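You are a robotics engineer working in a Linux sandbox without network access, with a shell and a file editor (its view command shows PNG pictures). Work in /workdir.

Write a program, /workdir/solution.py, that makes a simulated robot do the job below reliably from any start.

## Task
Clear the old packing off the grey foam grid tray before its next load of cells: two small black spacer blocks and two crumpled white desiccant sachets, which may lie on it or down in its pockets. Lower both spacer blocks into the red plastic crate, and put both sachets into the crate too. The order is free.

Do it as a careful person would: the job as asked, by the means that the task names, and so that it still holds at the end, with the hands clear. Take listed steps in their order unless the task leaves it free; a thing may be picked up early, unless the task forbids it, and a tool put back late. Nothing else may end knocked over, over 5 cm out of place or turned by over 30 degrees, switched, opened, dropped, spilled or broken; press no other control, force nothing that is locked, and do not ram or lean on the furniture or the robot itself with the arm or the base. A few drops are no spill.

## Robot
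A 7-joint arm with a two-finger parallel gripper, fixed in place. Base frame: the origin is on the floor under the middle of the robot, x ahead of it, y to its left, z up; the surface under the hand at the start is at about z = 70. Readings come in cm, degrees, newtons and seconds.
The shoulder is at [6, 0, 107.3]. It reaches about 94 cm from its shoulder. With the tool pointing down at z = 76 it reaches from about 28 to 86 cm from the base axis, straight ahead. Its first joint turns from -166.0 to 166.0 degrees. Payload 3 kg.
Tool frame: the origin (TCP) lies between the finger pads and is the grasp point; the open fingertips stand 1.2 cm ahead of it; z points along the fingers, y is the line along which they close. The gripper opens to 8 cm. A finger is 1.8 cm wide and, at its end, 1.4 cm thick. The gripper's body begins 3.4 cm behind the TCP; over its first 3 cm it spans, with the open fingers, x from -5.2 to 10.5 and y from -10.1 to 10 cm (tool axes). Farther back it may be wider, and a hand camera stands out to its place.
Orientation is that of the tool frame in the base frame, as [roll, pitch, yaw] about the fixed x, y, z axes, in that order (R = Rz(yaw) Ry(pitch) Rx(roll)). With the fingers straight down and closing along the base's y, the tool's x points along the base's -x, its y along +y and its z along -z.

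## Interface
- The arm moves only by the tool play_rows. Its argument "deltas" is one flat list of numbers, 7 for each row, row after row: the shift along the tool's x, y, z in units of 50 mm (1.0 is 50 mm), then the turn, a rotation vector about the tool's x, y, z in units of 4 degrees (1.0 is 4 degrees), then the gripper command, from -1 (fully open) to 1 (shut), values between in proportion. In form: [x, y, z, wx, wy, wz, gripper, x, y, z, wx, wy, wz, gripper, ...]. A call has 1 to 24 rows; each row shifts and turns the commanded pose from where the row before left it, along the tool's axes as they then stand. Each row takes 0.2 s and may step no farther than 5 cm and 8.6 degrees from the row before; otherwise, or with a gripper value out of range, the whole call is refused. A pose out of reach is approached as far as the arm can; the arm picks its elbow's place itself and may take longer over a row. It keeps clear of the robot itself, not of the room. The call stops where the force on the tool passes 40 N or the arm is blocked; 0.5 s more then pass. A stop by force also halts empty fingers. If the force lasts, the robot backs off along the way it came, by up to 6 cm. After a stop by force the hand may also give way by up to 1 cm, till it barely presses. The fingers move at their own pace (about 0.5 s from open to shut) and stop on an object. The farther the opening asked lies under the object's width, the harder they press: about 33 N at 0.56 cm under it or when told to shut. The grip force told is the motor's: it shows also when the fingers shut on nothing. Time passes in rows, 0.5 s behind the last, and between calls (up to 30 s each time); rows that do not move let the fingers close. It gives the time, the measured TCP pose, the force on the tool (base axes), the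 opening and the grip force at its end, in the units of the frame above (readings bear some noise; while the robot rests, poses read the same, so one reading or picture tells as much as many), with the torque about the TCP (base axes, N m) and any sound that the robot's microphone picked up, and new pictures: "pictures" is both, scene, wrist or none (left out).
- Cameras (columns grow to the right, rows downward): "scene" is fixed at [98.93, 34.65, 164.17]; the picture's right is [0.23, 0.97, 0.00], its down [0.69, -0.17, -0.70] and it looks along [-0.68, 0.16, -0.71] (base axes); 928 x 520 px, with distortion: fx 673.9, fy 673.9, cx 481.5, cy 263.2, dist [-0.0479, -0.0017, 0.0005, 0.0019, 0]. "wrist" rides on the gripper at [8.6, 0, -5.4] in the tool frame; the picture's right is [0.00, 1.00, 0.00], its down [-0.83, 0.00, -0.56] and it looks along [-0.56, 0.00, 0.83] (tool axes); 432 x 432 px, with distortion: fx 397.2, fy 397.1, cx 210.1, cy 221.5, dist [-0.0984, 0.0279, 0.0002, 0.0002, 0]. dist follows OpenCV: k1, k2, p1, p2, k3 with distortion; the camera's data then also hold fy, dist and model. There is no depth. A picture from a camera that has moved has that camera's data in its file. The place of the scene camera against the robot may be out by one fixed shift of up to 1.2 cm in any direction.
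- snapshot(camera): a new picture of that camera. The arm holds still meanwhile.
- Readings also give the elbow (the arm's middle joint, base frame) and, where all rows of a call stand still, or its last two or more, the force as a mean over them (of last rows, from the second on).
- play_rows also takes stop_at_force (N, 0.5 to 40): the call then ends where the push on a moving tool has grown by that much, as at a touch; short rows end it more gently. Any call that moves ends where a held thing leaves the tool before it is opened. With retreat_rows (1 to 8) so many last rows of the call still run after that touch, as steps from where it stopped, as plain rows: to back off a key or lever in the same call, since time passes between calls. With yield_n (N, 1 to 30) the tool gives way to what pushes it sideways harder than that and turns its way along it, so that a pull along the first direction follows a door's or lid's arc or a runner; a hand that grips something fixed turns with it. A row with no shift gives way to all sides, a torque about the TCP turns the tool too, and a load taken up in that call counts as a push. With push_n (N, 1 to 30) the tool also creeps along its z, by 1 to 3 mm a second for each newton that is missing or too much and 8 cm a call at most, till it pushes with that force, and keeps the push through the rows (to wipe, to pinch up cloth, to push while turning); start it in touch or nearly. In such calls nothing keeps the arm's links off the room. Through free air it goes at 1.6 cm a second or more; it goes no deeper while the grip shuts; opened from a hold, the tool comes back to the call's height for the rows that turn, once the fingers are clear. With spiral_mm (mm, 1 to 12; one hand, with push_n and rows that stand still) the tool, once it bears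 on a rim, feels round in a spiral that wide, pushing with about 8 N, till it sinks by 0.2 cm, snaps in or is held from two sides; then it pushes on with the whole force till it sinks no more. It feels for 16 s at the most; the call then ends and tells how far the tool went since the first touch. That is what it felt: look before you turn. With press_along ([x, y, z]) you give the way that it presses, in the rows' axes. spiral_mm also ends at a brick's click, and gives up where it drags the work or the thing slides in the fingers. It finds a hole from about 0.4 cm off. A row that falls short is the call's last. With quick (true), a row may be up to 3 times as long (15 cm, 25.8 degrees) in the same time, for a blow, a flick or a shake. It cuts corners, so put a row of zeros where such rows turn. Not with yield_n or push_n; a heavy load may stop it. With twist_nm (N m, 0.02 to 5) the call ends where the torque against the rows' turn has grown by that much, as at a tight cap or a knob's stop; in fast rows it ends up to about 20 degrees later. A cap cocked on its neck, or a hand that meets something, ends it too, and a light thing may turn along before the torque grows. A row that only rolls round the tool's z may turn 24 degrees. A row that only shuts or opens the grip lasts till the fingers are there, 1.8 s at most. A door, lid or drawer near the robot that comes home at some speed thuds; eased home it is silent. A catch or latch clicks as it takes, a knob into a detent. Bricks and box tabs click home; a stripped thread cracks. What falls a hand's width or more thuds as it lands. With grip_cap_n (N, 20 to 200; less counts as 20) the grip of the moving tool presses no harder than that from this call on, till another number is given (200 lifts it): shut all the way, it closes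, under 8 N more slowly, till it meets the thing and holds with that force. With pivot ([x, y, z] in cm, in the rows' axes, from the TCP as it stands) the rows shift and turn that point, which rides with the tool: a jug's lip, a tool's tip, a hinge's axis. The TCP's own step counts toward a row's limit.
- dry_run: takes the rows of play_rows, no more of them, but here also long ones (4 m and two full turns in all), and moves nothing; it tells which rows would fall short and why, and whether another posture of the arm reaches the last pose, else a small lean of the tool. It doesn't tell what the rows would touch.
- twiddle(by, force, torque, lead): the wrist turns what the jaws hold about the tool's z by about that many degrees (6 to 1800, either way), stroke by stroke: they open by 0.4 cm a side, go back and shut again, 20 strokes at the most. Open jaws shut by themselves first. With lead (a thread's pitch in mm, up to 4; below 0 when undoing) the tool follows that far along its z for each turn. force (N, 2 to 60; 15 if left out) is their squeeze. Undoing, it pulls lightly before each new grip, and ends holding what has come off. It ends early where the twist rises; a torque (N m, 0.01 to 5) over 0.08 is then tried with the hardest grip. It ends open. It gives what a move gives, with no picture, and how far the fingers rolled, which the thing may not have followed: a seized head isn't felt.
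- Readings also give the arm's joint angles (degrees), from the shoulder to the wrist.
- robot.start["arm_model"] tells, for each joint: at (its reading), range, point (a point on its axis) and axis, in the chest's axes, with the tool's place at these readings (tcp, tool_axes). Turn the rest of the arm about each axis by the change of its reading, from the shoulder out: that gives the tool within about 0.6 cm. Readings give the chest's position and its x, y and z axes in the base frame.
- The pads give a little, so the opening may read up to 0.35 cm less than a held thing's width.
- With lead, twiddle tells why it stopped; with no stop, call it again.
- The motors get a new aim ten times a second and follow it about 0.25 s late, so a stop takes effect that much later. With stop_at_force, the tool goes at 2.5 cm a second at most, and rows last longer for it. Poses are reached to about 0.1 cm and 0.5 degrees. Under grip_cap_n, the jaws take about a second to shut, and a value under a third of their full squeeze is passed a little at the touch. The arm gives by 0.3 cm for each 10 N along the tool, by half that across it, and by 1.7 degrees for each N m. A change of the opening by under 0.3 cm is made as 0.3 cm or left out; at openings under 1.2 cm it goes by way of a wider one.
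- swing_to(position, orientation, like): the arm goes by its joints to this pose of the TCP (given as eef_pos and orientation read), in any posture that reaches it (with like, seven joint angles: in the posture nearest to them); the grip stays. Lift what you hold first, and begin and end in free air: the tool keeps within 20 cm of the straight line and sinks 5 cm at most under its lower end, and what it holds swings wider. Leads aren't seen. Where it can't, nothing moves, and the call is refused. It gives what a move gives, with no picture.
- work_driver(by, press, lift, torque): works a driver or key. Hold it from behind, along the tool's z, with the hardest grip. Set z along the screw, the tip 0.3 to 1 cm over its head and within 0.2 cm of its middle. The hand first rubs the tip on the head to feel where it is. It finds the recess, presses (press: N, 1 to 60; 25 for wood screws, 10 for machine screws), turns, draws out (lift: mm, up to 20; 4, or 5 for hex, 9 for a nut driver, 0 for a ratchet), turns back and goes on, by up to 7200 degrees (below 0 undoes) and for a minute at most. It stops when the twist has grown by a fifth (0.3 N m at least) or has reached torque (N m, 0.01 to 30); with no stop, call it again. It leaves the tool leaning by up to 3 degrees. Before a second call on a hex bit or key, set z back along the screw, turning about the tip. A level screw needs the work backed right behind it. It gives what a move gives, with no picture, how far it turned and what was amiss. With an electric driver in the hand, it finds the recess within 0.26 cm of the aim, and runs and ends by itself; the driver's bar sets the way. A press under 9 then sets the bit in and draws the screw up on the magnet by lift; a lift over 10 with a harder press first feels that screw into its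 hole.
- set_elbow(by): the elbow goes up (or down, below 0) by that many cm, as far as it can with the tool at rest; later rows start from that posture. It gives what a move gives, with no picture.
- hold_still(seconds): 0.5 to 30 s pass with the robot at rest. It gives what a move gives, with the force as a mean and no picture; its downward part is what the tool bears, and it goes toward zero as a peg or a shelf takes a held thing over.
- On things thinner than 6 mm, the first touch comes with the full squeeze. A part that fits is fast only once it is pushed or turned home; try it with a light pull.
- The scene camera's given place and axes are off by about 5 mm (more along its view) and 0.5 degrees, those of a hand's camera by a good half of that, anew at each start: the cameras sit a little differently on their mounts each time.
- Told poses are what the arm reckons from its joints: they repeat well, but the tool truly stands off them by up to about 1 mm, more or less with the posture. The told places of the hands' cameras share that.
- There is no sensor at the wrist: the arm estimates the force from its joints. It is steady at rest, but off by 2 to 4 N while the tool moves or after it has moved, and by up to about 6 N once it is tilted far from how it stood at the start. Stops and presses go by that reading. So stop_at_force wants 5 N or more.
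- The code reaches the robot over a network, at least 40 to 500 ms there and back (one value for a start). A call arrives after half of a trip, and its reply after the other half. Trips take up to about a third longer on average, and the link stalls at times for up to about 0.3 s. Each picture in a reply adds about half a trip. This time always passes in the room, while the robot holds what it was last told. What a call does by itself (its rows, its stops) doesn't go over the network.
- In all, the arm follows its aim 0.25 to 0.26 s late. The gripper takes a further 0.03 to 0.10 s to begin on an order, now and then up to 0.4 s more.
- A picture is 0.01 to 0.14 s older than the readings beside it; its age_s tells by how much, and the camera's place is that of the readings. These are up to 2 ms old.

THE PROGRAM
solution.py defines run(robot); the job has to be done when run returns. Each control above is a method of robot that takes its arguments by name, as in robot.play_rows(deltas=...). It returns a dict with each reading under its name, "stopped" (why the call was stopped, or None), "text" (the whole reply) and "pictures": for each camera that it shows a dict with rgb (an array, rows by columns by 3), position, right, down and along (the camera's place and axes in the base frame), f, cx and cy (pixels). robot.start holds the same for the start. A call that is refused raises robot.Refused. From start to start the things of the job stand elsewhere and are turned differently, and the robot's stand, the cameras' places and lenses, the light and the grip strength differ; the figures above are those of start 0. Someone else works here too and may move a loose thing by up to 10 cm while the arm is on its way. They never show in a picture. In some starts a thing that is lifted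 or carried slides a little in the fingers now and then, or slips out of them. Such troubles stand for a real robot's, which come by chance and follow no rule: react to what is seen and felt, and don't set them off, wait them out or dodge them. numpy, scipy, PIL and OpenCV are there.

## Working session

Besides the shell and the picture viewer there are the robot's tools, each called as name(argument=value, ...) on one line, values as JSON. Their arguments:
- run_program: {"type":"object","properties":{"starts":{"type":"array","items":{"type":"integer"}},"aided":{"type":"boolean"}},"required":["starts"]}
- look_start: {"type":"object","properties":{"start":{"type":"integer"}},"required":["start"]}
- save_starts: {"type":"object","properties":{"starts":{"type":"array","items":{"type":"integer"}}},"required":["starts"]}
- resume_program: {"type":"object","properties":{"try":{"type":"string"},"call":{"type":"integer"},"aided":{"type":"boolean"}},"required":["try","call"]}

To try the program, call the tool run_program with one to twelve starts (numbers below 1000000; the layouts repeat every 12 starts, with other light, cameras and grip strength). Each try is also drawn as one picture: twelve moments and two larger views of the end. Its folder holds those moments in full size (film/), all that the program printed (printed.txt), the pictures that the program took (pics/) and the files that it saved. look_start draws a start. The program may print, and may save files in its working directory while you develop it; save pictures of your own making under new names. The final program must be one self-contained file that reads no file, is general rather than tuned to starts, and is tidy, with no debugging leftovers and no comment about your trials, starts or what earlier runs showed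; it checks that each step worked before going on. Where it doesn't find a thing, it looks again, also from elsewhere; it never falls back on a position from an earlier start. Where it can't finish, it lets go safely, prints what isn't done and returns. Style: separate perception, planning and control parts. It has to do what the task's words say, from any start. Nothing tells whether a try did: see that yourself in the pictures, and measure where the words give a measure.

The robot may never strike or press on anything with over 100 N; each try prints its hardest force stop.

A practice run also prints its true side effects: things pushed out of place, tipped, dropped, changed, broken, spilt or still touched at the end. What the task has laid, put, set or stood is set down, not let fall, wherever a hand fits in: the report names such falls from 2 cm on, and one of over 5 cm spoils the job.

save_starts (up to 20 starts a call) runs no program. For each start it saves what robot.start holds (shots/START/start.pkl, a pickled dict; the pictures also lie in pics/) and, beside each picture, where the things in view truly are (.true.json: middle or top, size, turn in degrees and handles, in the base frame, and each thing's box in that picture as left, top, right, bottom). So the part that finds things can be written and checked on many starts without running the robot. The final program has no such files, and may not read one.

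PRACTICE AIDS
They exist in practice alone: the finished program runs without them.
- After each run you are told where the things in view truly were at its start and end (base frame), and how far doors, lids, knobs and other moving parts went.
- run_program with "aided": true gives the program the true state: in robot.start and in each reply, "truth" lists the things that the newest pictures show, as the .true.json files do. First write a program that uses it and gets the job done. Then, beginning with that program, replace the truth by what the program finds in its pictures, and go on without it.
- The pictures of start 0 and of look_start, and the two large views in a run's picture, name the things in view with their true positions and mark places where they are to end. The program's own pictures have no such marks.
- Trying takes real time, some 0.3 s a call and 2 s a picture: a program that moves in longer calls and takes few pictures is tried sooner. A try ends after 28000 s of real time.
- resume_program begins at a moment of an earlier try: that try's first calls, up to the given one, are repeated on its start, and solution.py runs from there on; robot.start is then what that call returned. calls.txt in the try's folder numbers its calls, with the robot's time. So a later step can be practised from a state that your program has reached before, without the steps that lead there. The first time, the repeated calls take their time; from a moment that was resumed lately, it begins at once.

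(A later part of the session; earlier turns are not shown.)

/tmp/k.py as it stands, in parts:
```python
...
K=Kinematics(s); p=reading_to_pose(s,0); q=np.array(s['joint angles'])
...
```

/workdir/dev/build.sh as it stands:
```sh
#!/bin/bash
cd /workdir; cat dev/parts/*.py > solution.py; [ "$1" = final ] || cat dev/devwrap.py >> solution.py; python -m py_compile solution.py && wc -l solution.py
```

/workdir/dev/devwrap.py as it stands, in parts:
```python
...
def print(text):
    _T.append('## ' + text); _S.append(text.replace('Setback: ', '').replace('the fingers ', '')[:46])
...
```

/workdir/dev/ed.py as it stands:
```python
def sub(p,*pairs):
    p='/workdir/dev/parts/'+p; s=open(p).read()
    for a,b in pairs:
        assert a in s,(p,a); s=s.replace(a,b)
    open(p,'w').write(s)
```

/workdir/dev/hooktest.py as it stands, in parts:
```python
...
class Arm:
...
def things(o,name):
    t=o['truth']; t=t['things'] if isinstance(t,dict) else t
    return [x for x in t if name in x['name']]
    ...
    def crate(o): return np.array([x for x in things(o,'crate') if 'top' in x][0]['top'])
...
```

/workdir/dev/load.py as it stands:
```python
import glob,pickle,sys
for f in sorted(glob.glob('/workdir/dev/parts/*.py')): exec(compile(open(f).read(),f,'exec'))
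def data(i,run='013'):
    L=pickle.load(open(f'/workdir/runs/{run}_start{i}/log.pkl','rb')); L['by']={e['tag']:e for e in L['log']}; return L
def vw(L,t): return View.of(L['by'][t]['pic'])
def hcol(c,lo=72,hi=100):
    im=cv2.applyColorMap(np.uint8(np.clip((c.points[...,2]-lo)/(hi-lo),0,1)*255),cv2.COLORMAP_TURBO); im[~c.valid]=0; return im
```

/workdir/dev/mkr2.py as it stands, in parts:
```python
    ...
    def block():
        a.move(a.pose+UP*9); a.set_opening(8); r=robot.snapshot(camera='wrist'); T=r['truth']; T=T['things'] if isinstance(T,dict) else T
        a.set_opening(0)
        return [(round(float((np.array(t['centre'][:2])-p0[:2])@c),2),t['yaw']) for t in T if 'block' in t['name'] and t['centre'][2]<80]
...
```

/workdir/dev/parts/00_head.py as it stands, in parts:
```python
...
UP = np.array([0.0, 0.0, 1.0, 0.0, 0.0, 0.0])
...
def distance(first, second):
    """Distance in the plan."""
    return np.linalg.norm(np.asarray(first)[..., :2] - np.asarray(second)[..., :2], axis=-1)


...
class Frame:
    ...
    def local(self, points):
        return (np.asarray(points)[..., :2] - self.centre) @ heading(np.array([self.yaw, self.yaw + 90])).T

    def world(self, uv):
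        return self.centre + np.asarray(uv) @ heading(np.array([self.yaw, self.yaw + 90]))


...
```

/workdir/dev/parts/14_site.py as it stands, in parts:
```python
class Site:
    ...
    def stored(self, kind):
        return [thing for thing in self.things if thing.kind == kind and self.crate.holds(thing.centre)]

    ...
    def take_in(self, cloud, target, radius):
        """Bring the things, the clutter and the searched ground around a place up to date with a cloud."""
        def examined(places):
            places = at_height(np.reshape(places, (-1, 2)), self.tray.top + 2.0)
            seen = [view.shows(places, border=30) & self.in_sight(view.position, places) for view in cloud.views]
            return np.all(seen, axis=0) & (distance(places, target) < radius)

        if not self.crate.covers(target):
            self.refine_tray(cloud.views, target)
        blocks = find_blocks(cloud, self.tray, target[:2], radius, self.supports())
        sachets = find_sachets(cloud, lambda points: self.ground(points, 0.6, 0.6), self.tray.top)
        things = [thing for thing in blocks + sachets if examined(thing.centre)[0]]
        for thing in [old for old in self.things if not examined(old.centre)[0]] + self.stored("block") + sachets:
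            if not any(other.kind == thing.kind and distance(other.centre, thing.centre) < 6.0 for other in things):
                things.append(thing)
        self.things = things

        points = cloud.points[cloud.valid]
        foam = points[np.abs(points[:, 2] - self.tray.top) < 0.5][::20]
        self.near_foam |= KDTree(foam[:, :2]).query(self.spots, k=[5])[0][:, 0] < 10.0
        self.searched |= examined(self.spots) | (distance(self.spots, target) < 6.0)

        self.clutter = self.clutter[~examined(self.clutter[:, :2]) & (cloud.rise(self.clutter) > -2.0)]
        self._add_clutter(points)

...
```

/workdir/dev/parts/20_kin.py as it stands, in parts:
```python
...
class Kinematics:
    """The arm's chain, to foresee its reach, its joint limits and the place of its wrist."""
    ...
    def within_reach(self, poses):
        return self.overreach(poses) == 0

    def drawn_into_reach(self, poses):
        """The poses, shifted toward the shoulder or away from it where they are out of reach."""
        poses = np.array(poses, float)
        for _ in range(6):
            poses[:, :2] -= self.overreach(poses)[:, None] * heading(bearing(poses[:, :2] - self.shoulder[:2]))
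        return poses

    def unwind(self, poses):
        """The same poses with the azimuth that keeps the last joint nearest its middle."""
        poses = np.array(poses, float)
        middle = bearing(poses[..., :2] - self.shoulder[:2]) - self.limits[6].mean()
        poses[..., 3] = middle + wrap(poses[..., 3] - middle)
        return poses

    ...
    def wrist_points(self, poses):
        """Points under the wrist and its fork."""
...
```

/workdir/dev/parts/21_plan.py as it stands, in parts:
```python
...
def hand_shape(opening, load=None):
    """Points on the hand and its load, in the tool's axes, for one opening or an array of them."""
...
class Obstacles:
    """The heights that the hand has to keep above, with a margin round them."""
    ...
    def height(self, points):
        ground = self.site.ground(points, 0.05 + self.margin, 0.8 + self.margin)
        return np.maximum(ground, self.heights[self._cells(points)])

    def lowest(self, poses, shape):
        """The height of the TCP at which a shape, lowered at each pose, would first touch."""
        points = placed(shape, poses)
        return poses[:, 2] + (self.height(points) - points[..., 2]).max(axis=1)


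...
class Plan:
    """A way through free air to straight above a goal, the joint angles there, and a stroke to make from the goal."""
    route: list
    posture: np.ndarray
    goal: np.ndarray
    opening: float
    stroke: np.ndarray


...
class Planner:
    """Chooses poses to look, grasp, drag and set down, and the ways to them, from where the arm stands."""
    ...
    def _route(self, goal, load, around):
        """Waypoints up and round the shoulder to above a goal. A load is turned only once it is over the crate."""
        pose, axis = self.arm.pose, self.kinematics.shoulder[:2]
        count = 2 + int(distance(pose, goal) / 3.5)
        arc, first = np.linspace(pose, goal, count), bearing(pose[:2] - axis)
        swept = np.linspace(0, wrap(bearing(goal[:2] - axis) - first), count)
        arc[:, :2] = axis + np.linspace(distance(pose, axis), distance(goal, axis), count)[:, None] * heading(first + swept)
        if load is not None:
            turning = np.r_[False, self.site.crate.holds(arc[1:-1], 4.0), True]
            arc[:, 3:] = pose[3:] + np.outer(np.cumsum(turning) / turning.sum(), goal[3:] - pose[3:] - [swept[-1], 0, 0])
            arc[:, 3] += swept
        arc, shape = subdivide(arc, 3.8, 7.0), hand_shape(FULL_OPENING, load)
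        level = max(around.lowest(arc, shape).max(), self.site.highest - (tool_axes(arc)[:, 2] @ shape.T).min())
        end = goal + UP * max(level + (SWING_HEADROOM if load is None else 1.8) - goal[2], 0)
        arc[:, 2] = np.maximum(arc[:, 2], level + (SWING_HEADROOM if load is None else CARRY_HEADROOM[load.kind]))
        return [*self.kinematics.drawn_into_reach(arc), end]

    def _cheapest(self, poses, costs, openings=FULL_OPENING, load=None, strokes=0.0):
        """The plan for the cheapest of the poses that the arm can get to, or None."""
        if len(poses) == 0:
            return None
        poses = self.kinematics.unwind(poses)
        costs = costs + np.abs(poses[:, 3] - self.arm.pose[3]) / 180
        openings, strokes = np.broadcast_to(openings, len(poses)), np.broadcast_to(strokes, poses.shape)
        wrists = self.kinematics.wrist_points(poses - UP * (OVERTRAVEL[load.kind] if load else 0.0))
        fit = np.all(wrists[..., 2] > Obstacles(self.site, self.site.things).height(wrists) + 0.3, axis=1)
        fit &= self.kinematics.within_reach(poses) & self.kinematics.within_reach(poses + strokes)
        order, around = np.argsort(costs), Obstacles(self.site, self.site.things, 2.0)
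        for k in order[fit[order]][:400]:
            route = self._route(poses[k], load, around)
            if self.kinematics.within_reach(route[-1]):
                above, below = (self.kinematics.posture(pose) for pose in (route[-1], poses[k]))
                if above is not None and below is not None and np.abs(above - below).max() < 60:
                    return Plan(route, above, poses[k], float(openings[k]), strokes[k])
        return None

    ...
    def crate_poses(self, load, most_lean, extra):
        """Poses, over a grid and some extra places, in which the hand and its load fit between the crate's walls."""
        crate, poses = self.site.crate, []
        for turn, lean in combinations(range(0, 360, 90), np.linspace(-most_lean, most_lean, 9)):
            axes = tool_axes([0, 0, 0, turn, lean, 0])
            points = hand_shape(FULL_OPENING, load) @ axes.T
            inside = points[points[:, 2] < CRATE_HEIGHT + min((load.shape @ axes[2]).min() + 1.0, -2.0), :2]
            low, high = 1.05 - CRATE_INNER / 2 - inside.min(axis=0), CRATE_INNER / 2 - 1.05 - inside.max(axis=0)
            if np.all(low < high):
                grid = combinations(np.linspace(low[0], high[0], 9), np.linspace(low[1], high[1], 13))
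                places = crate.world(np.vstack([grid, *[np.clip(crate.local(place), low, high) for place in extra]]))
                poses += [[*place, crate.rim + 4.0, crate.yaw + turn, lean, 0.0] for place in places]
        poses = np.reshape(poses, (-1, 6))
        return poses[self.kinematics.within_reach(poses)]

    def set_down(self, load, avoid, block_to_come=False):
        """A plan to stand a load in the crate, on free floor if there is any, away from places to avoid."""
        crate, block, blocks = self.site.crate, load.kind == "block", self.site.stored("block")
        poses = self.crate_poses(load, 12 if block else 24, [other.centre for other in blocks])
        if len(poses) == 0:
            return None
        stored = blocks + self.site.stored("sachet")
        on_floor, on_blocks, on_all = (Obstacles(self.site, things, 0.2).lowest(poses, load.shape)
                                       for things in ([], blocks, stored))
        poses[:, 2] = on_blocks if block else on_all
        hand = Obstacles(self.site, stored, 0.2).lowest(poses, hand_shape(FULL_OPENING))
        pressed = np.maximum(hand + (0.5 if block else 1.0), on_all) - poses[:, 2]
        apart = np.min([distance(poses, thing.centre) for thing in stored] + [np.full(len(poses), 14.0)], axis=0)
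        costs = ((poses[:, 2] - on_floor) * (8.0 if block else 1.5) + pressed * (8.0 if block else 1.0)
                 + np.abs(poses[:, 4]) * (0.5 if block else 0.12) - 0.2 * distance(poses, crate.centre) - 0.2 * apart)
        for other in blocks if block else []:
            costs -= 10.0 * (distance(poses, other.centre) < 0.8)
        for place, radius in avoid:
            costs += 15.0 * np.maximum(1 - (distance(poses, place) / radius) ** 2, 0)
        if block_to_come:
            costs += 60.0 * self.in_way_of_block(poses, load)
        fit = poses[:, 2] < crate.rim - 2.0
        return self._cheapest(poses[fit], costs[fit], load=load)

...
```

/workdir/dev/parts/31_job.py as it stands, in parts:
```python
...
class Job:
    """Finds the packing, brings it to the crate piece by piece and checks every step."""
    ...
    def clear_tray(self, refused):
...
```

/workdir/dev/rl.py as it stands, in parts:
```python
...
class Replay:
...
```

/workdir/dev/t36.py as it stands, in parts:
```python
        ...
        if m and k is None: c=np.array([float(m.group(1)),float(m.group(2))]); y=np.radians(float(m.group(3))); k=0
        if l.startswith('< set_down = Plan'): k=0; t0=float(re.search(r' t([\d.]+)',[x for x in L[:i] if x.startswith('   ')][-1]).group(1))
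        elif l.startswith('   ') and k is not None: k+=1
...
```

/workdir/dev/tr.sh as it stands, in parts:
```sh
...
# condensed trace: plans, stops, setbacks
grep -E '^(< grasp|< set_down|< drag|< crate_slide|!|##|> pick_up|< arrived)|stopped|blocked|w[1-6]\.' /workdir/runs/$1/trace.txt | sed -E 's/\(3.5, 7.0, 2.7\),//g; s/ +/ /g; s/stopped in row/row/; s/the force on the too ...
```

```bash
cd /workdir; cp dev/parts/21_plan.py /tmp/21.bak; sed -i 's/np.linspace(-most_lean, most_lean, 9)/np.linspace(-most_lean, most_lean, 9 if most_lean<20 else 15)/; s/12 if block else 24/12 if block else 42/' dev/parts/21_plan.py; python dev/t10.py "(0,1,2,3)" "(0,3,7,9)"; python dev/t10.py "(0,1,3,2)" "(0,3,7,9)"; cp /tmp/21.bak dev/parts/21_plan.py;  python dev/t10.py "(0,1,3,2)" "(0,3,7,9)"; for r in 031_start72 032_start48 040_start24 028_start60 025_start48 023_start36 022_start24; do grep -E '^< set_down = Plan|row [0-9]+: the force' runs/$r/trace.txt | grep -A1 set_down | grep -v '^--' | sed -E 's/ +/ /g; s/< set_down = Plan//; s/,8.0.*//; s/^ [0-9]+ t.*\} \[[^,]*,[^,]*, ([0-9.]+)\].*/->\1/' | tr '\n' ' '; echo; done
```

```text
0 b[-6.8 -6.8]z83.8 l0 p0.0 d82.8| b[-5.3  3.4]z84.1 l-9 p0.0 d83.3| s[-6.  -2.3]z88.7 l-6 p0.0 d82.9| s[ 1.5 -6.9]z91.0 l24 p0.0 d87.7| 0.8
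3 b[-6.8 -6.8]z83.8 l0 p0.0 d82.8| b[-6.8  5.7]z83.8 l0 p0.0 d82.8| s[ 2.1 -6.8]z87.3 l-18 p0.0 d85.7| s[-6.7 -1.1]z88.8 l0 p0.0 d82.8| 0.9
7 b[-6.8  6.8]z83.8 l0 p0.0 d82.8| b[-6.8 -6.8]z83.8 l0 p0.0 d82.8| s[ 1.1 -6.9]z87.1 l18 p0.0 d85.5| s[-6.8 -0. ]z88.1 l0 p0.0 d82.8| 0.8
9 b[-6.8 -6.8]z83.8 l0 p0.0 d82.8| b[-6.8  4.6]z83.8 l0 p0.0 d82.8| s[-6.5 -1.1]z87.7 l0 p0.0 d82.8| s[ 3.1 -6.9]z88.9 l24 p0.0 d87.4| 0.9
0 b[-6.8 -6.8]z83.8 l0 p0.0 d82.8| b[-5.3  3.4]z84.1 l-9 p0.0 d83.3| s[ 0.2 -6.8]z88.1 l-18 p0.0 d85.9| s[-5.2  4.6]z89.0 l-12 p0.0 d83.9| 0.9
3 b[-6.8 -6.8]z83.8 l0 p0.0 d82.8| b[-6.8  5.7]z83.8 l0 p0.0 d82.8| s[ 2.1 -6.8]z88.5 l18 p0.0 d85.7| s[-6.5 -1.1]z87.4 l0 p0.0 d82.8| 1.0
7 b[-6.8  6.8]z83.8 l0 p0.0 d82.8| b[-6.8 -6.8]z83.8 l0 p0.0 d82.8| s[-6.8 -0. ]z88.1 l0 p0.0 d82.8| s[1.7 4.6]z87.1 l18 p1.6 d85.5| 0.8
9 b[-6.8 -6.8]z83.8 l0 p0.0 d82.8| b[-6.8  4.6]z83.8 l0 p0.0 d82.8| s[ 1.1 -6.9]z88.6 l18 p0.0 d85.6| s[-6.5 -0. ]z88.4 l0 p0.0 d82.8| 0.9
0 b[-6.8 -6.8]z83.8 l0 p0.0 d82.8| b[-5.3  3.4]z84.1 l-9 p0.0 d83.3| s[ 0.2 -6.8]z88.1 l-18 p0.0 d85.9| s[-5.2  4.6]z89.0 l-12 p0.0 d83.9| 0.9
3 b[-6.8 -6.8]z83.8 l0 p0.0 d82.8| b[-6.8  5.7]z83.8 l0 p0.0 d82.8| s[ 2.1 -6.8]z88.5 l18 p0.0 d85.7| s[-6.5 -1.1]z87.4 l0 p0.0 d82.8| 0.9
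7 b[-6.8  6.8]z83.8 l0 p0.0 d82.8| b[-6.8 -6.8]z83.8 l0 p0.0 d82.8| s[-6.8 -0. ]z88.1 l0 p0.0 d82.8| s[1.7 4.6]z87.1 l18 p1.6 d85.5| 0.9
9 b[-6.8 -6.8]z83.8 l0 p0.0 d82.8| b[-6.8  4.6]z83.8 l0 p0.0 d82.8| s[ 1.1 -6.9]z88.6 l18 p0.0 d85.6| s[-6.5 -0. ]z88.4 l0 p0.0 d82.8| 0.9
([ 47.5 65.4 83.8 225. 0. 0. ] ->83.77 ([ 41.3 73.7 84. 225. -9. 0. ] ->83.85 ([ 44.8 69.2 87.4 225. -6. 0. ] ->86.0 ([ 39.4 76.7 90.2 225. -18. 0. ] ->90.27 
([ 47.5 65.3 83.7 224.8 0. 0. ] ([ 47.5 65.3 86.4 224.8 0. 0. ] ([ 47.5 65.3 86.4 224.8 0. 0. ] ([ 47.5 65.3 86.1 224.8 0. 0. ] ([ 39.5 76.6 86.2 224.8 -18. 0. ] ->86.88 ([ 47.5 65.3 86.4 224.8 0. 0. ] ->86.36 ([ 52.5 70.2 87.5 224.8 -18. 0. ] ->87.47 
([ 47.4 64.8 83.7 224.9 0. 0. ] ->78.57 ([ 49.5 67.3 84.1 225.1 -6. 0. ] ([ 47.9 68.9 86.6 225.1 -6. 0. ] ->87.01 ([ 39.9 77.2 86. 225.2 -18. 0. ] ->86.82 ([ 48. 67.6 89.4 225.2 -6. 0. ] ->89.65 
([ 47.4 65.3 83.7 224.9 0. 0. ] ([ 47.4 65.3 83.6 224.9 0. 0. ] ([ 47.4 65.3 83.6 224.9 0. 0. ] ([ 47.4 65.3 83.6 224.9 0. 0. ] ([ 41.3 73.7 83.9 224.9 -9. 0. ] ([ 44.8 69.1 87.6 224.9 -6. 0. ] ([ 39.4 76.6 89. 224.9 -18. 0. ] ->90.61 
([ 47.5 65.3 83.7 224.7 0. 0. ] ([ 44.3 68.5 83.6 224.7 0. 0. ] ([ 47.5 65.3 87.6 224.7 0. 0. ] ->87.78 ([ 39.5 76.6 87.6 224.7 -18. 0. ]  127 t218.9 n13 [31.5, 74.67, 101.91] [156. -7.] w3.84 F[2.6, 1.9, 3.0] stopped in row 5: the force on the tool passed its limit at 40 N (the  ([ 46.9 74.3 88.4 224.7 -24. 0. ] 
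([ 47.4 65.3 83.8 225. 0. 0. ] ->83.7 ([ 41.2 73.7 83.9 225. -9. 0. ] ->83.93 ([ 44.9 67.7 87.6 225. 0. 0. ] ->88.16 ([ 40.5 77.8 91.7 225. -24. 0. ] ->91.25 
([ 47.4 64.8 83.6 224.9 0. 0. ] ([ 40.4 74. 83.8 224.9 -9. 0. ] ->83.77 ([ 45.7 66.4 88. 224.9 0. 0. ] ->88.37 ([ 40.1 75.3 90.7 224.9 -18. 0. ] ->90.3 
```

```bash
cd /workdir; dev/build.sh
```

```text
1646 solution.py
```

run_program(starts=[1200,1212,1224,1236,1248,1260,1272,1284], aided=true)

```text
start 1200: the program ran to its end; ended at 279 s after 144 calls; force stops 0; side effects: none; picture: runs/042_start1200/film.png
truly, at the start (base frame, cm): spacer block middle [19.0, 60.7, 75.7], turned 45.0 degrees; spacer block middle [48.5, 31.2, 75.7], turned 45.0 degrees; desiccant sachet middle [32.7, 37.9, 82.2], turned 45.0 degrees; desiccant sachet middle [4.3, 65.9, 82.9], turned 45.0 degrees
truly, at the end (base frame, cm): spacer block middle [46.9, 65.0, 82.6], turned 45.0 degrees; reject crate top [47.3, 75.1, 81.3], turned 135.0 degrees; spacer block middle [50.3, 68.3, 82.6], turned 45.0 degrees; desiccant sachet middle [40.5, 74.9, 85.6], turned -49.0 degrees; desiccant sachet middle [54.5, 72.0, 87.7], turned 148.0 degrees; reject crate middle [47.3, 75.1, 88.6], turned 135.0 degrees
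1x Done: both spacer blocks and both sachets are

start 1212: the program ran to its end; ended at 340 s after 176 calls; force stops 0; side effects: none; picture: runs/042_start1212/film.png
truly, at the start (base frame, cm): spacer block middle [19.0, 60.7, 75.7], turned 45.0 degrees; reject crate top [47.4, 75.0, 81.3], turned 135.0 degrees; spacer block middle [48.5, 31.2, 75.7], turned 45.0 degrees; desiccant sachet middle [32.7, 37.9, 82.2], turned 45.0 degrees; desiccant sachet middle [4.3, 65.9, 82.9], turned 45.0 degrees
truly, at the end (base frame, cm): spacer block middle [47.9, 66.1, 82.6], turned -136.0 degrees; reject crate top [47.3, 75.1, 81.3], turned 135.0 degrees; spacer block middle [48.0, 66.2, 85.3], turned 45.0 degrees; desiccant sachet middle [47.8, 65.4, 91.0], turned 133.0 degrees; desiccant sachet middle [41.9, 77.3, 86.3], turned 139.0 degrees; reject crate middle [47.3, 75.1, 88.6], turned 135.0 degrees
1x a block was moved; 1x Done: both spacer blocks and both sachets are

start 1224: the program ran to its end; ended at 322 s after 170 calls; force stops 0; side effects: none; picture: runs/042_start1224/film.png
truly, at the start (base frame, cm): spacer block middle [19.0, 60.7, 75.7], turned 45.0 degrees; reject crate top [47.4, 74.9, 81.3], turned 135.0 degrees; spacer block middle [48.5, 31.2, 75.7], turned 45.0 degrees; desiccant sachet middle [32.7, 37.9, 82.2], turned 45.0 degrees; desiccant sachet middle [4.4, 65.9, 82.9], turned 45.0 degrees
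truly, at the end (base frame, cm): spacer block middle [47.2, 65.4, 82.6], turned -135.0 degrees; reject crate top [47.2, 75.1, 81.3], turned 135.0 degrees; spacer block middle [41.0, 73.8, 82.6], turned 45.0 degrees; desiccant sachet middle [45.6, 67.2, 88.3], turned -50.0 degrees; desiccant sachet middle [42.8, 80.2, 87.7], turned 150.0 degrees; reject crate middle [47.2, 75.1, 88.6], turned 135.0 degrees; foam grid tray middle [49.8, 91.6, 75.0], turned 45.0 degrees
1x a block was moved; 1x Done: both spacer blocks and both sachets are

start 1236: the program ran to its end; ended at 258 s after 138 calls; force stops 0; side effects: none; picture: runs/042_start1236/film.png
truly, at the start (base frame, cm): spacer block middle [19.0, 60.7, 75.7], turned 45.0 degrees; reject crate top [47.4, 75.0, 81.3], turned 135.0 degrees; spacer block middle [48.5, 31.2, 75.7], turned 45.0 degrees; desiccant sachet middle [32.7, 37.9, 82.2], turned 45.0 degrees; desiccant sachet middle [4.3, 65.9, 82.9], turned 45.0 degrees
truly, at the end (base frame, cm): spacer block middle [47.3, 65.5, 82.6], turned 45.0 degrees; reject crate top [47.3, 75.0, 81.3], turned 135.0 degrees; spacer block middle [41.1, 73.9, 82.6], turned 44.0 degrees; desiccant sachet middle [52.7, 70.4, 85.6], turned 131.0 degrees; desiccant sachet middle [42.0, 74.0, 89.0], turned 143.0 degrees; reject crate middle [47.3, 75.0, 88.6], turned 135.0 degrees
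1x Done: both spacer blocks and both sachets are

start 1248: the program ran to its end; ended at 324 s after 164 calls; force stops 0; side effects: none; picture: runs/042_start1248/film.png
truly, at the start (base frame, cm): spacer block middle [19.0, 60.7, 75.7], turned 45.0 degrees; reject crate top [47.4, 74.9, 81.3], turned 135.0 degrees; spacer block middle [48.5, 31.2, 75.7], turned 45.0 degrees; desiccant sachet middle [32.7, 37.9, 82.2], turned 45.0 degrees; desiccant sachet middle [4.4, 65.9, 82.9], turned 45.0 degrees
truly, at the end (base frame, cm): spacer block middle [47.4, 65.3, 82.6], turned -136.0 degrees; reject crate top [47.3, 75.1, 81.3], turned 135.0 degrees; spacer block middle [41.5, 73.8, 82.6], turned 43.0 degrees; desiccant sachet middle [44.6, 67.4, 88.3], turned 135.0 degrees; desiccant sachet middle [53.6, 81.7, 83.9], turned 23.0 degrees; reject crate middle [47.3, 75.1, 88.6], turned 135.0 degrees; foam grid tray middle [49.8, 91.6, 75.0], turned 45.0 degrees
1x a block was moved; 1x Done: both spacer blocks and both sachets are

start 1260: the program ran to its end; ended at 309 s after 170 calls; force stops 1, the hardest at 40 N; side effects: none; picture: runs/042_start1260/film.png
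truly, at the start (base frame, cm): spacer block middle [19.0, 60.7, 75.7], turned 45.0 degrees; reject crate top [47.4, 74.9, 81.3], turned 135.0 degrees; spacer block middle [48.5, 31.2, 75.7], turned 45.0 degrees; desiccant sachet middle [32.7, 37.9, 82.2], turned 45.0 degrees; desiccant sachet middle [4.4, 65.9, 82.9], turned 45.0 degrees
truly, at the end (base frame, cm): spacer block middle [47.5, 65.7, 82.6], turned 39.0 degrees; reject crate top [47.3, 75.1, 81.3], turned 135.0 degrees; spacer block middle [43.2, 73.0, 82.6], turned -134.0 degrees; desiccant sachet middle [46.4, 67.5, 88.3], turned -46.0 degrees; desiccant sachet middle [39.8, 77.3, 86.3], turned 154.0 degrees; reject crate middle [47.3, 75.1, 88.6], turned 135.0 degrees; foam grid tray middle [49.8, 91.6, 75.0], turned 45.0 degrees
1x a block slipped out of the fingers; 1x a block was moved; 1x Done: both spacer blocks and both sachets are

start 1272: the program ran to its end; ended at 389 s after 220 calls; force stops 0; side effects: none; picture: runs/042_start1272/film.png
truly, at the start (base frame, cm): spacer block middle [19.0, 60.7, 75.7], turned 45.0 degrees; reject crate top [47.4, 75.0, 81.3], turned 135.0 degrees; spacer block middle [48.5, 31.2, 75.7], turned 45.0 degrees; desiccant sachet middle [32.7, 37.9, 82.2], turned 45.0 degrees; desiccant sachet middle [4.3, 65.9, 82.9], turned 45.0 degrees
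truly, at the end (base frame, cm): spacer block middle [47.2, 65.9, 82.6], turned -134.0 degrees; reject crate top [47.2, 75.2, 81.3], turned 135.0 degrees; spacer block middle [47.2, 64.9, 85.3], turned 56.0 degrees; desiccant sachet middle [51.7, 70.9, 84.8], turned -44.0 degrees; desiccant sachet middle [40.3, 77.5, 86.3], turned 144.0 degrees; reject crate middle [47.2, 75.2, 88.6], turned 135.0 degrees
1x a block was moved; 2x a block slipped out of the fingers; 1x a sachet was held up above the crate's floor; 1x Done: both spacer blocks and both sachets are

start 1284: the program ran to its end; ended at 297 s after 149 calls; force stops 0; side effects: none; picture: runs/042_start1284/film.png
truly, at the start (base frame, cm): spacer block middle [19.0, 60.7, 75.7], turned 45.0 degrees; reject crate top [47.4, 74.9, 81.3], turned 135.0 degrees; spacer block middle [48.5, 31.2, 75.7], turned 45.0 degrees; desiccant sachet middle [32.7, 37.9, 82.2], turned 45.0 degrees; desiccant sachet middle [4.4, 65.9, 82.9], turned 45.0 degrees
truly, at the end (base frame, cm): spacer block middle [47.3, 65.3, 82.6], turned 45.0 degrees; reject crate top [47.3, 75.0, 81.3], turned 135.0 degrees; spacer block middle [48.9, 63.9, 85.3], turned 46.0 degrees; desiccant sachet middle [42.7, 71.7, 85.6], turned -55.0 degrees; desiccant sachet middle [33.8, 79.6, 84.6], turned 48.0 degrees; reject crate middle [47.3, 75.0, 88.6], turned 135.0 degrees
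1x Done: both spacer blocks and both sachets are
```

```bash
cd /workdir; grep -B8 -A3 '40 N' runs/042_start1260/trace.txt | sed -E 's/\(3.5, 7.0, 2.7\),//g; s/Sachet\([^)]*\),?//g; s/ +/ /g' | cut -c1-170; for s in 1284 1248 1272; do echo == $s; awk '/^> set_down/{p=1} /^> pick_up/{p=0} p' runs/042_start$s/trace.txt | grep -E 'set_down =|stop_at_force.: (6|16)|take_in|Setback' | sed -E 's/\(3.5, 7.0, 2.7\),//g; s/stopped in row/row/; s/the force on the tool changed.*/TOUCH/; s/\{.stop_at_force.: /{/; s/ +/ /g; s/,8.0,z.*//; s/take_in = None//; s/Block/B/g; s/Sachet/S/g; s/ clutter.*//' | cut -c1-140; done
```

```text
< set_down = Plan([ 39.4 76.7 90.4 225.1 -18. 0. ],8.0,z 109.3) 
 158 t284.8 n7 [4.71, 65.94, 109.3] [125. -0.] w4.02 F[-0.7, 0.2, -0.5] 
 159 t290.1 n24 [37.32, 74.57, 109.36] [-155. -15.] w3.78 F[-0.3, 0.4, -1.3] 
 160 t291.5 n4 [39.35, 76.69, 106.38] [-135. -18.] w3.78 F[0.2, -0.5, -0.1] 
> crate_has_moved()
< crate_has_moved = False 
 162 t297.2 n13 {'stop_at_force': 16} [39.35, 76.71, 93.7] [-135. -18.] w3.78 F[-1.3, 1.0, -0.9] 
 163 t302.4 n24 {'stop_at_force': 6} [39.34, 76.64, 87.85] [-135. -17.] w3.74 F[-0.8, 0.4, 2.9] stopped in row 23: the force on the tool changed by as much as was ask
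 164 t303.4 n6 [39.35, 76.67, 87.87] [-135. -18.] w5.97 F[-1.0, 0.3, -0.2] stopped in row 3: the force on the tool passed its limit at 40 N (the 
 165 t305.0 n5 [39.35, 76.64, 100.03] [-135. -18.] w8.0 F[0.6, -0.5, -3.2] 
> arrived_in_crate(sachet,[39.4 76.7])
 166 t306.1 n2 [39.39, 76.59, 104.64] [-135. -18.] w8.0 F[-0.7, 1.1, -1.2] 
== 1284
< set_down = Plan([ 47.4 65.2 83.7 224.6 0. 0. ]
 54 t93.7 n16 {16} [47.31, 65.15, 85.39] [-136. -0.] w6.97 F[0.0, 0.0, 0.3] 
 55 t96.5 n14 {6} [47.3, 65.2, 83.76] [-135. -0.] w6.97 F[0.0, 2.1, 2.2] row 10: TOUCH
<  [B([47.3 65.2],45,81.2,0.62),S([ 5. 65.4],130,top 85.7),B([48.6 31.3],44,74.3,0.74),S([32.9 37.3],-171,top 84.9)]
< set_down = Plan([ 47.4 65.2 86.5 224.6 0. 0. ]
 79 t144.3 n14 {16} [47.43, 65.2, 88.07] [-136. -0.] w6.97 F[-0.9, -0.4, 0.2] 
 80 t147.3 n24 {6} [47.44, 65.2, 86.39] [-136. -0.] w6.97 F[0.3, -0.9, 0.4] row 11: TOUCH
<  [S([ 5. 65.4],130,top 85.7),S([32.9 37.3],-171,top 84.9),B([47.3 65.2],45,81.2,0.62)]
<  [B([47.5 64.1],45,81.2,0.58),S([ 5. 65.4],130,top 85.7),S([32.9 37.3],-171,top 84.9)]
<  [B([47.5 64.1],45,81.2,0.58),S([ 5. 65.4],130,top 85.7),S([32.9 37.3],-171,top 84.9)]
< set_down = Plan([ 39.4 76.6 87.9 224.6 -18. 0. ]
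 115 t221.7 n15 {16} [39.29, 76.6, 91.47] [-135. -18.] w4.41 F[-1.1, 0.8, 1.6] 
 116 t225.5 n24 {6} [39.33, 76.6, 87.65] [-135. -18.] w4.41 F[0.1, -0.4, 2.2] row 15: TOUCH
<  [B([47.8 64.2],44,81.2,0.56),S([34.8 79.3],58,top 87.8),S([32.9 37.3],-171,top 84.9)]
< set_down = Plan([ 42.3 71.5 85.5 224.6 -6. 0. ]
 141 t283.9 n15 {16} [42.36, 71.41, 89.05] [-135. -6.] w4.64 F[-1.1, 0.9, 2.4] 
 142 t287.7 n21 {6} [42.35, 71.39, 85.35] [-135. -6.] w4.62 F[-1.3, -1.5, 4.1] row 16: TOUCH
<  [B([49. 63.2],46,81.2,0.63),S([34.6 79.4],65,top 88.0),S([43.5 70.1],122,top 89.0)]
== 1248
< set_down = Plan([ 47.5 65.3 83.8 224.9 0. 0. ]
 80 t148.7 n17 {16} [47.49, 65.29, 85.21] [-135. -0.] w6.95 F[1.4, -0.6, -1.5] 
 81 t152.2 n13 {6} [47.49, 65.25, 83.52] [-135. 0.] w6.95 F[-0.3, -0.3, 4.1] row 13: TOUCH
<  [B([47.4 65.2],44,81.2,0.66),S([ 4.9 65.2],129,top 85.4),B([48.5 31.3],45,74.3,0.74),S([33.2 37. ],-155,top 84.9)]
< set_down = Plan([ 41.3 73.7 83.9 224.9 -9. 0. ]
 105 t203.9 n17 {16} [41.35, 73.66, 85.5] [-135. -9.] w6.95 F[1.4, 1.0, -0.5] 
 106 t207.3 n12 {6} [41.35, 73.61, 83.77] [-135. -9.] w6.95 F[2.1, -0.4, 2.8] row 12: TOUCH
<  [B([47.5 65.2],46,81.2,0.79),B([41.5 73.4],46,81.2,0.62),S([ 4.9 65.2],129,top 85.4),S([33.2 37. ],-155,top 84.9)]
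< set_down = Plan([ 45.1 67.7 87.4 224.9 0. 0. ]
 130 t255.7 n13 {16} [45.09, 67.69, 90.91] [-135. -0.] w4.26 F[0.6, -0.6, -1.1] 
 131 t258.9 n24 {6} [45.07, 67.69, 88.09] [-135. -0.] w4.26 F[1.2, -1.3, -0.2] row 13: TOUCH
<  [B([41.3 73.6],44,81.2,0.73),S([45. 67.9],91,top 91.8),S([ 4.9 65.2],129,top 85.4),B([47.5 65.2],46,81.2,0.79)]
< set_down = Plan([ 39.4 76.6 89.8 224.9 -18. 0. ]
 156 t312.8 n12 {16} [39.54, 76.63, 93.27] [-135. -18.] w3.99 F[2.2, -0.2, -1.1] 
 157 t316.2 n24 {6} [39.54, 76.64, 90.26] [-135. -18.] w3.99 F[1.2, 1.8, 0.4] row 13: TOUCH
<  [B([41.9 73.8],42,81.2,0.65),S([45.1 67.9],62,top 91.9),S([52.9 80.9],125,top 89.1),B([47.5 65.2],46,81.2,0.79)]
== 1272
< set_down = Plan([ 47.2 65.7 83.4 225.3 0. 0. ]
## Setback: a block slipped out of the fingers
<  [B([18.3 61. ],45,74.0,0.68),S([ 4.2 64.8],-175,top 85.6),B([48.4 31.5],46,74.0,0.75),S([32.8 37.3],91,top 84.7)]
< set_down = Plan([ 47.2 65.7 83.5 225.3 0. 0. ]
 100 t168.3 n17 {16} [47.15, 65.67, 84.99] [-134. -0.] w6.96 F[-1.0, 0.1, -0.8] 
 101 t170.2 n13 {6} [47.14, 65.69, 84.06] [-134. 0.] w6.96 F[-0.4, 1.2, -1.5] row 7: TOUCH
<  [B([47.3 66. ],48,80.9,0.67),S([ 4.2 64.8],-175,top 85.6),B([48.4 31.5],46,74.0,0.75),S([32.8 37.3],91,top 84.7)]
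< set_down = Plan([ 47.2 65.7 86.1 225.3 0. 0. ]
## Setback: a block slipped out of the fingers
<  [B([48.5 31.8],51,74.0,0.70),S([32.6 37.6],143,top 84.2),B([47.3 66. ],48,80.9,0.67),S([ 4.2 64.8],-175,top 85.6)]
< set_down = Plan([ 47.2 65.7 86.2 225.3 0. 0. ]
 146 t244.8 n14 {16} [47.29, 65.56, 87.75] [-135. 0.] w6.96 F[-1.0, -0.3, 0.1] 
 147 t247.8 n24 {6} [47.3, 65.57, 86.02] [-135. 0.] w6.96 F[-1.4, -1.4, 0.1] row 12: TOUCH
<  [B([47.2 65.2],46,80.9,0.54),S([32.6 37.6],143,top 84.2),S([ 4.2 64.8],-175,top 85.6)]
<  [B([47.5 64.6],45,80.9,0.57),S([32.6 37.6],143,top 84.2),S([ 4.2 64.8],-175,top 85.6)]
<  [B([47.5 64.6],45,80.9,0.57),S([32.6 37.6],143,top 84.2),S([ 4.2 64.8],-175,top 85.6)]
< set_down = Plan([ 39.1 76.9 87.3 225.3 -18. 0. ]
 181 t310.5 n15 {16} [39.14, 76.95, 90.8] [-134. -18.] w4.11 F[-0.9, 0.9, 0.8] 
 182 t314.0 n24 {6} [39.15, 76.91, 87.41] [-135. -18.] w4.11 F[-1.0, 1.6, 2.8] row 15: TOUCH
<  [B([47.8 64.8],46,80.9,0.53),S([40.3 77.8],49,top 90.1),S([32.6 37.6],143,top 84.2)]
< set_down = Plan([ 47.2 65.7 87.5 225.3 0. 0. ]
 207 t367.0 n12 {16} [47.26, 65.71, 91.79] [-135. 0.] w3.4 F[-0.5, 1.4, 0.6] row 12: TOUCH
## Setback: a sachet was held up above the crate's floor
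< set_down = Plan([ 51.5 70. 87.9 225.3 -18. 0. ]
 212 t377.2 n13 {16} [51.49, 69.97, 91.42] [-135. -18.] w3.37 F[1.0, -0.8, 0.9] 
 213 t381.2 n20 {6} [51.58, 70.04, 87.36] [-135. -18.] w3.33 F[-1.3, 1.1, 1.6] row 17: TOUCH
<  [B([46.9 64.4],58,80.9,0.58),S([40.3 77.6],55,top 89.6),S([51.2 69.9],-137,top 87.1)]
```

```bash
cd /workdir; python - <<'EOF'
import sys; sys.path.insert(0,'dev')
from ed import sub
sub('21_plan.py',('12 if block else 24','16 if block else 24'),('(0.5 if block else 0.12)','(0.4 if block else 0.12)'))
sub('14_site.py',('''        for thing in [old for old in self.things if not examined(old.centre)[0]] + self.stored("block") + sachets:
            if not any(other.kind == thing.kind and distance(other.centre, thing.centre) < 6.0 for other in things):
                things.append(thing)
        self.things = things
''','''        for thing in [old for old in self.things if not examined(old.centre)[0]] + self.stored("block") + sachets:
            if not any(other.kind == thing.kind and distance(other.centre, thing.centre) < 6.0 for other in things):
                things.append(thing)
        stacked = [block for block in self.stored("block") if block.base > self.crate.floor + 1.5]
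        self.things = things + [block for block in stacked if block not in things]
'''))
EOF
cat > dev/t42.py <<'EOF'
exec(open('/workdir/dev/rl.py').read())
import builtins
from multiprocessing import Pool
def one(run):
    R=Replay(run); j=Job(R); out=[]
    f=Planner.set_down
    def g(self,load,avoid,b=False):
        p=f(self,load,avoid,b)
        if load.kind=='block': out.append(f"{self.site.crate.local(p.goal)}z{p.goal[2]:.1f}l{p.goal[4]:.0f}")
        return p
    Planner.set_down=g
    globals()['print']=lambda *a:None
    try: j.clear_tray(R.Refused)
    except End as e: pass
    Planner.set_down=f
    return run+' '+' '.join(out)
with Pool(4) as P:
    for r in P.map(one,sys.argv[1:]): builtins.print(r)
EOF
nproc; time python dev/t42.py 042_start1284 042_start1212 042_start1272 042_start1236
```

```text
2
042_start1284 [-6.8 -6.8]z83.7l0 [-6.8 -6.8]z86.5l0
042_start1212 [-6.9 -6.9]z83.7l0 [-5.9 -6.9]z86.3l0
042_start1272 [-6.9 -6.9]z83.4l0 [-6.9 -6.9]z83.5l0 [-6.9 -6.9]z86.1l0 [-6.9 -6.9]z86.2l0
042_start1236 [-6.8 -6.9]z83.7l0 [-6.8 -6.9]z86.4l0 [-5.5  2.3]z83.9l-8
real	1m38.153s
user	2m54.832s
sys	0m5.802s
```

```bash
cd /workdir; cat > dev/t43.py <<'EOF'
exec(open('/workdir/dev/rl.py').read())
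R=Replay(sys.argv[1]); j=Job(R); f=Planner.set_down; n=0
def g(self,load,avoid,b=False):
    if self.site.stored('block'):
        pickle.dump((self.site,load,self.arm.pose,R.start),open('/tmp/st.pkl','wb')); raise End
    return f(self,load,avoid,b)
Planner.set_down=g
try: j.clear_tray(R.Refused)
except End: pass
EOF
python dev/t43.py 042_start1284; cat > dev/t44.py <<'EOF'
exec(open('/workdir/dev/rl.py').read())
import types
site,load,pose,st=pickle.load(open('/tmp/st.pkl','rb')); K=Kinematics(st); P=Planner(site,K,types.SimpleNamespace(pose=pose)); crate=site.crate
print(load.shape.min(0),load.shape.max(0),crate.centre,crate.yaw)
stored=site.stored('block')
for lean in (0,-4,-8,-12,-16):
    print('lean',lean)
    for u in (-7,-6,-5,-4,-3,-2,-1):
        row=''
        for v in np.arange(-7,7.1,1):
            p=np.array([[*crate.world([u,v]),crate.rim+4,crate.yaw+(180 if crate.yaw<90 and crate.yaw>0 else 0),lean,0]])
            fl,ob=(Obstacles(site,t,.2).lowest(p,load.shape)[0] for t in ([],stored)); hand=Obstacles(site,stored,.2).lowest(p,hand_shape(8))[0]
            p[0,2]=ob; w=K.wrist_points(p-UP*.5)
            row+='B' if ob>fl+.1 else 'H' if hand+.5>ob+.3 else 'R' if not K.within_reach(p)[0] else 'W' if not np.all(w[...,2]>Obstacles(site,stored).height(w)+.3) else 'r' if not K.within_reach(P._route(K.unwind(p)[0],load,Obstacles(site,site.things,2.0))[-1]) else '.'
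        print(f'{u:3d}',row)
EOF
python dev/t44.py | pr -3 -t -w 100 | cut -c1-110
```

```text
[-1.8 -3.5 -0.2] [1.7 3.5 2.5] [  -3 BBBBBBBBBHRRRRH		   -5 BBBBBBBBBHHWWWH
lean 0				  -2 HRRRRRRRRRRRRRH		   -4 BBBBBBBBBHHWWWH
 -7 BBBBBBBBBHHHHHH		  -1 HRRRRRRRRRRRRRH		   -3 BBBBBBBBBWWRRRH
 -6 BBBBBBBBBHHRRRH		 lean -8			   -2 HWWWWWWWRRRRRRH
 -5 BBBBBBBBBHHRRRH		  -7 BBBBBBBBBHHHHHH		   -1 HWWWWRRRRRRRRRH
 -4 BBBBBBBBBHHRRRH		  -6 BBBBBBBBBHHHHHH		  lean -16
 -3 BBBBBBBBBHRRRRH		  -5 BBBBBBBBBHHrrRH		   -7 BBBBBBBBBHHHHHH
 -2 BBBBRBBBRRRRRRH		  -4 BBBBBBBBBHHRRRH		   -6 BBBBBBBBBHHHHHH
 -1 HRRRRRRRRRRRRRH		  -3 BBBBBBBBBRRRRRH		   -5 BBBBBBBBBHHHHHH
lean -4				  -2 HrrrRRRRRRRRRRH		   -4 BBBBBBBBBHHWWWH
 -7 BBBBBBBBBHHHHHH		  -1 HRRRRRRRRRRRRRH		   -3 BBBBBBBBBWWWWWH
 -6 BBBBBBBBBHHrRRH		 lean -12			   -2 HWBWWWWBWWWWRRH
 -5 BBBBBBBBBHHRRRH		  -7 BBBBBBBBBHHHHHH		   -1 HWWWWWWWWRRRRRH
 -4 BBBBBBBBBHHRRRH		  -6 BBBBBBBBBHHHHHH
```

```bash
cd /workdir; python - <<'EOF'
import sys; sys.path.insert(0,'dev')
from ed import sub
sub('21_plan.py',('16 if block else 24','12 if block else 24'),
('return [*self.kinematics.drawn_into_reach(arc), end]','return list(self.kinematics.drawn_into_reach([*arc, end]))'),
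('if self.kinematics.within_reach(route[-1]):','if distance(route[-1], poses[k]) < 1.2:'),
('to straight above a goal','to above a goal'))
EOF
python dev/t10.py "(0,1,2,3)" "(0,3,7,9)"; python dev/t10.py "(1,0,3,2)" "(0,3,7,9)"; cat >> dev/t44.py <<'EOF'
EOF
python - <<'EOF'
exec(open('/workdir/dev/rl.py').read())
import types
site,load,pose,st=pickle.load(open('/tmp/st.pkl','rb')); K=Kinematics(st); P=Planner(site,K,types.SimpleNamespace(pose=pose)); c0=site.crate; b0=site.stored('block')[0]; rest=[t for t in site.things if t is not b0]
rng=np.random.default_rng(0)
for k in range(10):
    d=rng.normal(0,.25,2); site.crate=replace(c0,centre=c0.centre+d); site.things=rest+[replace(b0,centre=b0.centre+d+rng.normal(0,.2,2))]
    p=P.set_down(load,[]); print(f"{site.crate.local(p.goal)}z{p.goal[2]:.1f}l{p.goal[4]:.0f} d{distance(p.route[-1],p.goal):.1f}",end=' | ')
EOF
```

```text
0 b[-6.8 -6.8]z83.8 l0 p0.0 d82.8| b[-5.3  3.4]z84.1 l-9 p0.0 d83.3| s[-6.6 -3.4]z88.5 l0 p0.0 d82.8| s[ 3.  -6.8]z89.7 l24 p0.0 d87.7| 1.0
3 b[-6.8 -6.8]z83.8 l0 p0.0 d82.8| b[-6.8  6.8]z83.8 l0 p0.0 d82.8| s[ 1.2 -6.8]z86.7 l12 p0.0 d84.1| s[-6.7 -0. ]z88.1 l0 p0.0 d82.8| 1.0
7 b[-6.8  6.8]z83.8 l0 p0.0 d82.8| b[-6.8 -6.8]z83.8 l0 p0.0 d82.8| s[2.2 6.9]z87.1 l18 p0.0 d85.5| s[-6.8 -0. ]z88.1 l0 p0.0 d82.8| 0.9
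9 b[-6.8 -6.8]z83.8 l0 p0.0 d82.8| b[-6.8  5.7]z83.8 l0 p0.0 d82.8| s[ 2.2 -6.8]z87.1 l18 p0.0 d85.6| s[0.2 3.4]z88.5 l-18 p0.0 d85.9| 0.9
0 b[-6.8 -6.8]z83.8 l0 p0.0 d82.8| b[-5.3  3.4]z84.0 l-9 p0.0 d83.3| s[ 0.2 -6.8]z88.1 l-18 p0.0 d85.9| s[-6.   1.1]z88.7 l-6 p0.0 d82.9| 0.9
3 b[-6.8 -6.8]z83.8 l0 p0.0 d82.8| b[-6.8  6.8]z83.8 l0 p0.0 d82.8| s[ 1.2 -6.9]z88.1 l12 p0.0 d84.1| s[-6.5  1.1]z87.9 l0 p0.0 d82.8| 0.9
7 b[-6.8  6.8]z83.8 l0 p0.0 d82.8| b[-6.8 -6.8]z83.8 l0 p0.0 d82.8| s[-6.8 -0. ]z88.1 l0 p0.0 d82.8| s[2.2 6.9]z87.1 l18 p0.7 d85.5| 0.9
9 b[-6.8 -6.8]z83.8 l0 p0.0 d82.8| b[-6.8  5.7]z83.8 l0 p0.0 d82.8| s[ 2.1 -6.9]z88.6 l18 p0.0 d85.6| s[-6.5 -0. ]z87.6 l0 p0.0 d82.8| 1.0
[-6.8 -6.8]z86.5l0 d0.0 | [-5.3  3.4]z84.0l-9 d0.0 | [-5.3  4.6]z84.0l-9 d0.0 | [-5.3  4.6]z84.0l-9 d0.0 | [-6.8 -6.8]z86.5l0 d0.0 | [-6.8 -6.8]z86.5l0 d0.0 | [-5.3  3.4]z84.0l-9 d0.0 | [-6.8 -6.8]z86.5l0 d0.0 | [-5.3  3.4]z84.0l-9 d0.0 | [-6.8 -6.8]z86.5l0 d0.0 | 
```

```bash
cd /workdir; sed -i 's/poses += \[\[\*place, crate.rim + 4.0,/poses += [[*place, crate.floor + 5.0,/' dev/parts/21_plan.py; grep -n "crate.floor + 5.0" dev/parts/21_plan.py; python dev/t10.py "(0,1,2,3)" "(0,3,7,9)"; python dev/t10.py "(1,0,3,2)" "(0,3,7,9)"; cat > dev/t45.py <<'EOF'
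exec(open('/workdir/dev/rl.py').read())
import types
site,load,pose,st=pickle.load(open('/tmp/st.pkl','rb')); K=Kinematics(st); P=Planner(site,K,types.SimpleNamespace(pose=pose)); c0=site.crate; b0=site.stored('block')[0]; rest=[t for t in site.things if t is not b0]
rng=np.random.default_rng(0)
for k in range(12):
    d=rng.normal(0,.25,2); site.crate=replace(c0,centre=c0.centre+d); site.things=rest+[replace(b0,centre=b0.centre+d+rng.normal(0,.2,2))]
    p=P.set_down(load,[]); print(f"{site.crate.local(p.goal)}z{p.goal[2]:.1f}l{p.goal[4]:.0f} d{distance(p.route[-1],p.goal):.1f}",end=' | ')
EOF
python dev/t45.py
```

```text
238:                poses += [[*place, crate.floor + 5.0, crate.yaw + turn, lean, 0.0] for place in places]
0 b[-6.8 -6.8]z83.8 l0 p0.0 d82.8| b[-6.4  3.4]z83.9 l-3 p0.0 d82.9| s[-6.6 -2.3]z88.5 l0 p0.0 d82.8| s[ 1.1 -6.8]z88.1 l-18 p0.3 d85.9| 0.9
3 b[ -1.8 -11.8]z83.8 l0 p0.0 d82.8| b[-6.8  6.8]z83.8 l0 p0.0 d82.8| s[-6.5 -3.4]z85.8 l0 p0.0 d82.8| s[ 3.  -6.8]z88.7 l-18 p0.0 d85.7| 0.9
7 b[-6.8 -6.8]z83.8 l0 p0.0 d82.8| b[-6.8  6.8]z83.8 l0 p0.0 d82.8| s[2.8 6.8]z87.1 l18 p0.0 d85.5| s[-6.8 -0. ]z88.1 l0 p0.0 d82.8| 0.9
9 b[-6.8 -6.8]z83.8 l0 p0.0 d82.8| b[-6.8  6.8]z83.8 l0 p0.0 d82.8| s[ 0.6 -6.8]z86.7 l12 p0.0 d84.1| s[-6.5 -0. ]z88.4 l0 p0.0 d82.8| 0.9
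0 b[-6.8 -6.8]z83.8 l0 p0.0 d82.8| b[-6.4  3.4]z83.9 l-3 p0.0 d82.9| s[ 1.1 -6.9]z88.5 l18 p0.0 d85.9| s[-6.   1.1]z88.7 l-6 p0.0 d82.9| 0.9
3 b[-6.8  6.8]z83.8 l0 p0.0 d82.8| b[ -1.8 -11.8]z83.8 l0 p0.0 d82.8| s[-6.7 -3.4]z87.2 l0 p0.0 d82.8| s[ 3.  -6.8]z88.9 l-18 p0.0 d85.7| 0.8
7 b[-6.8 -6.8]z83.8 l0 p0.0 d82.8| b[-6.8  6.8]z83.8 l0 p0.0 d82.8| s[-6.8 -0. ]z88.1 l0 p0.0 d82.8| s[2.8 5.7]z87.1 l18 p0.4 d85.5| 0.9
9 b[-6.8 -6.8]z83.8 l0 p0.0 d82.8| b[-6.8  6.8]z83.8 l0 p0.0 d82.8| s[ 2.6 -6.8]z88.6 l18 p0.0 d85.6| s[-6. -0.]z87.1 l-6 p0.0 d82.9| 0.9
[-6.   5.7]z84.0l-6 d1.0 | [-6.4  3.4]z83.9l-3 d0.9 | [-6.4  4.6]z83.9l-3 d0.9 | [-6.4  4.6]z83.9l-3 d1.0 | [-6.4  4.6]z83.9l-3 d1.2 | [-6.   4.6]z84.0l-6 d0.9 | [-6.   5.7]z84.0l-6 d1.2 | [-6.   5.7]z84.0l-6 d1.1 | [-6.4  3.4]z83.9l-3 d1.0 | [-6.   5.7]z84.0l-6 d1.0 | [-6.   4.6]z84.0l-6 d0.8 | [-6.   5.7]z84.0l-6 d1.0 | 
```

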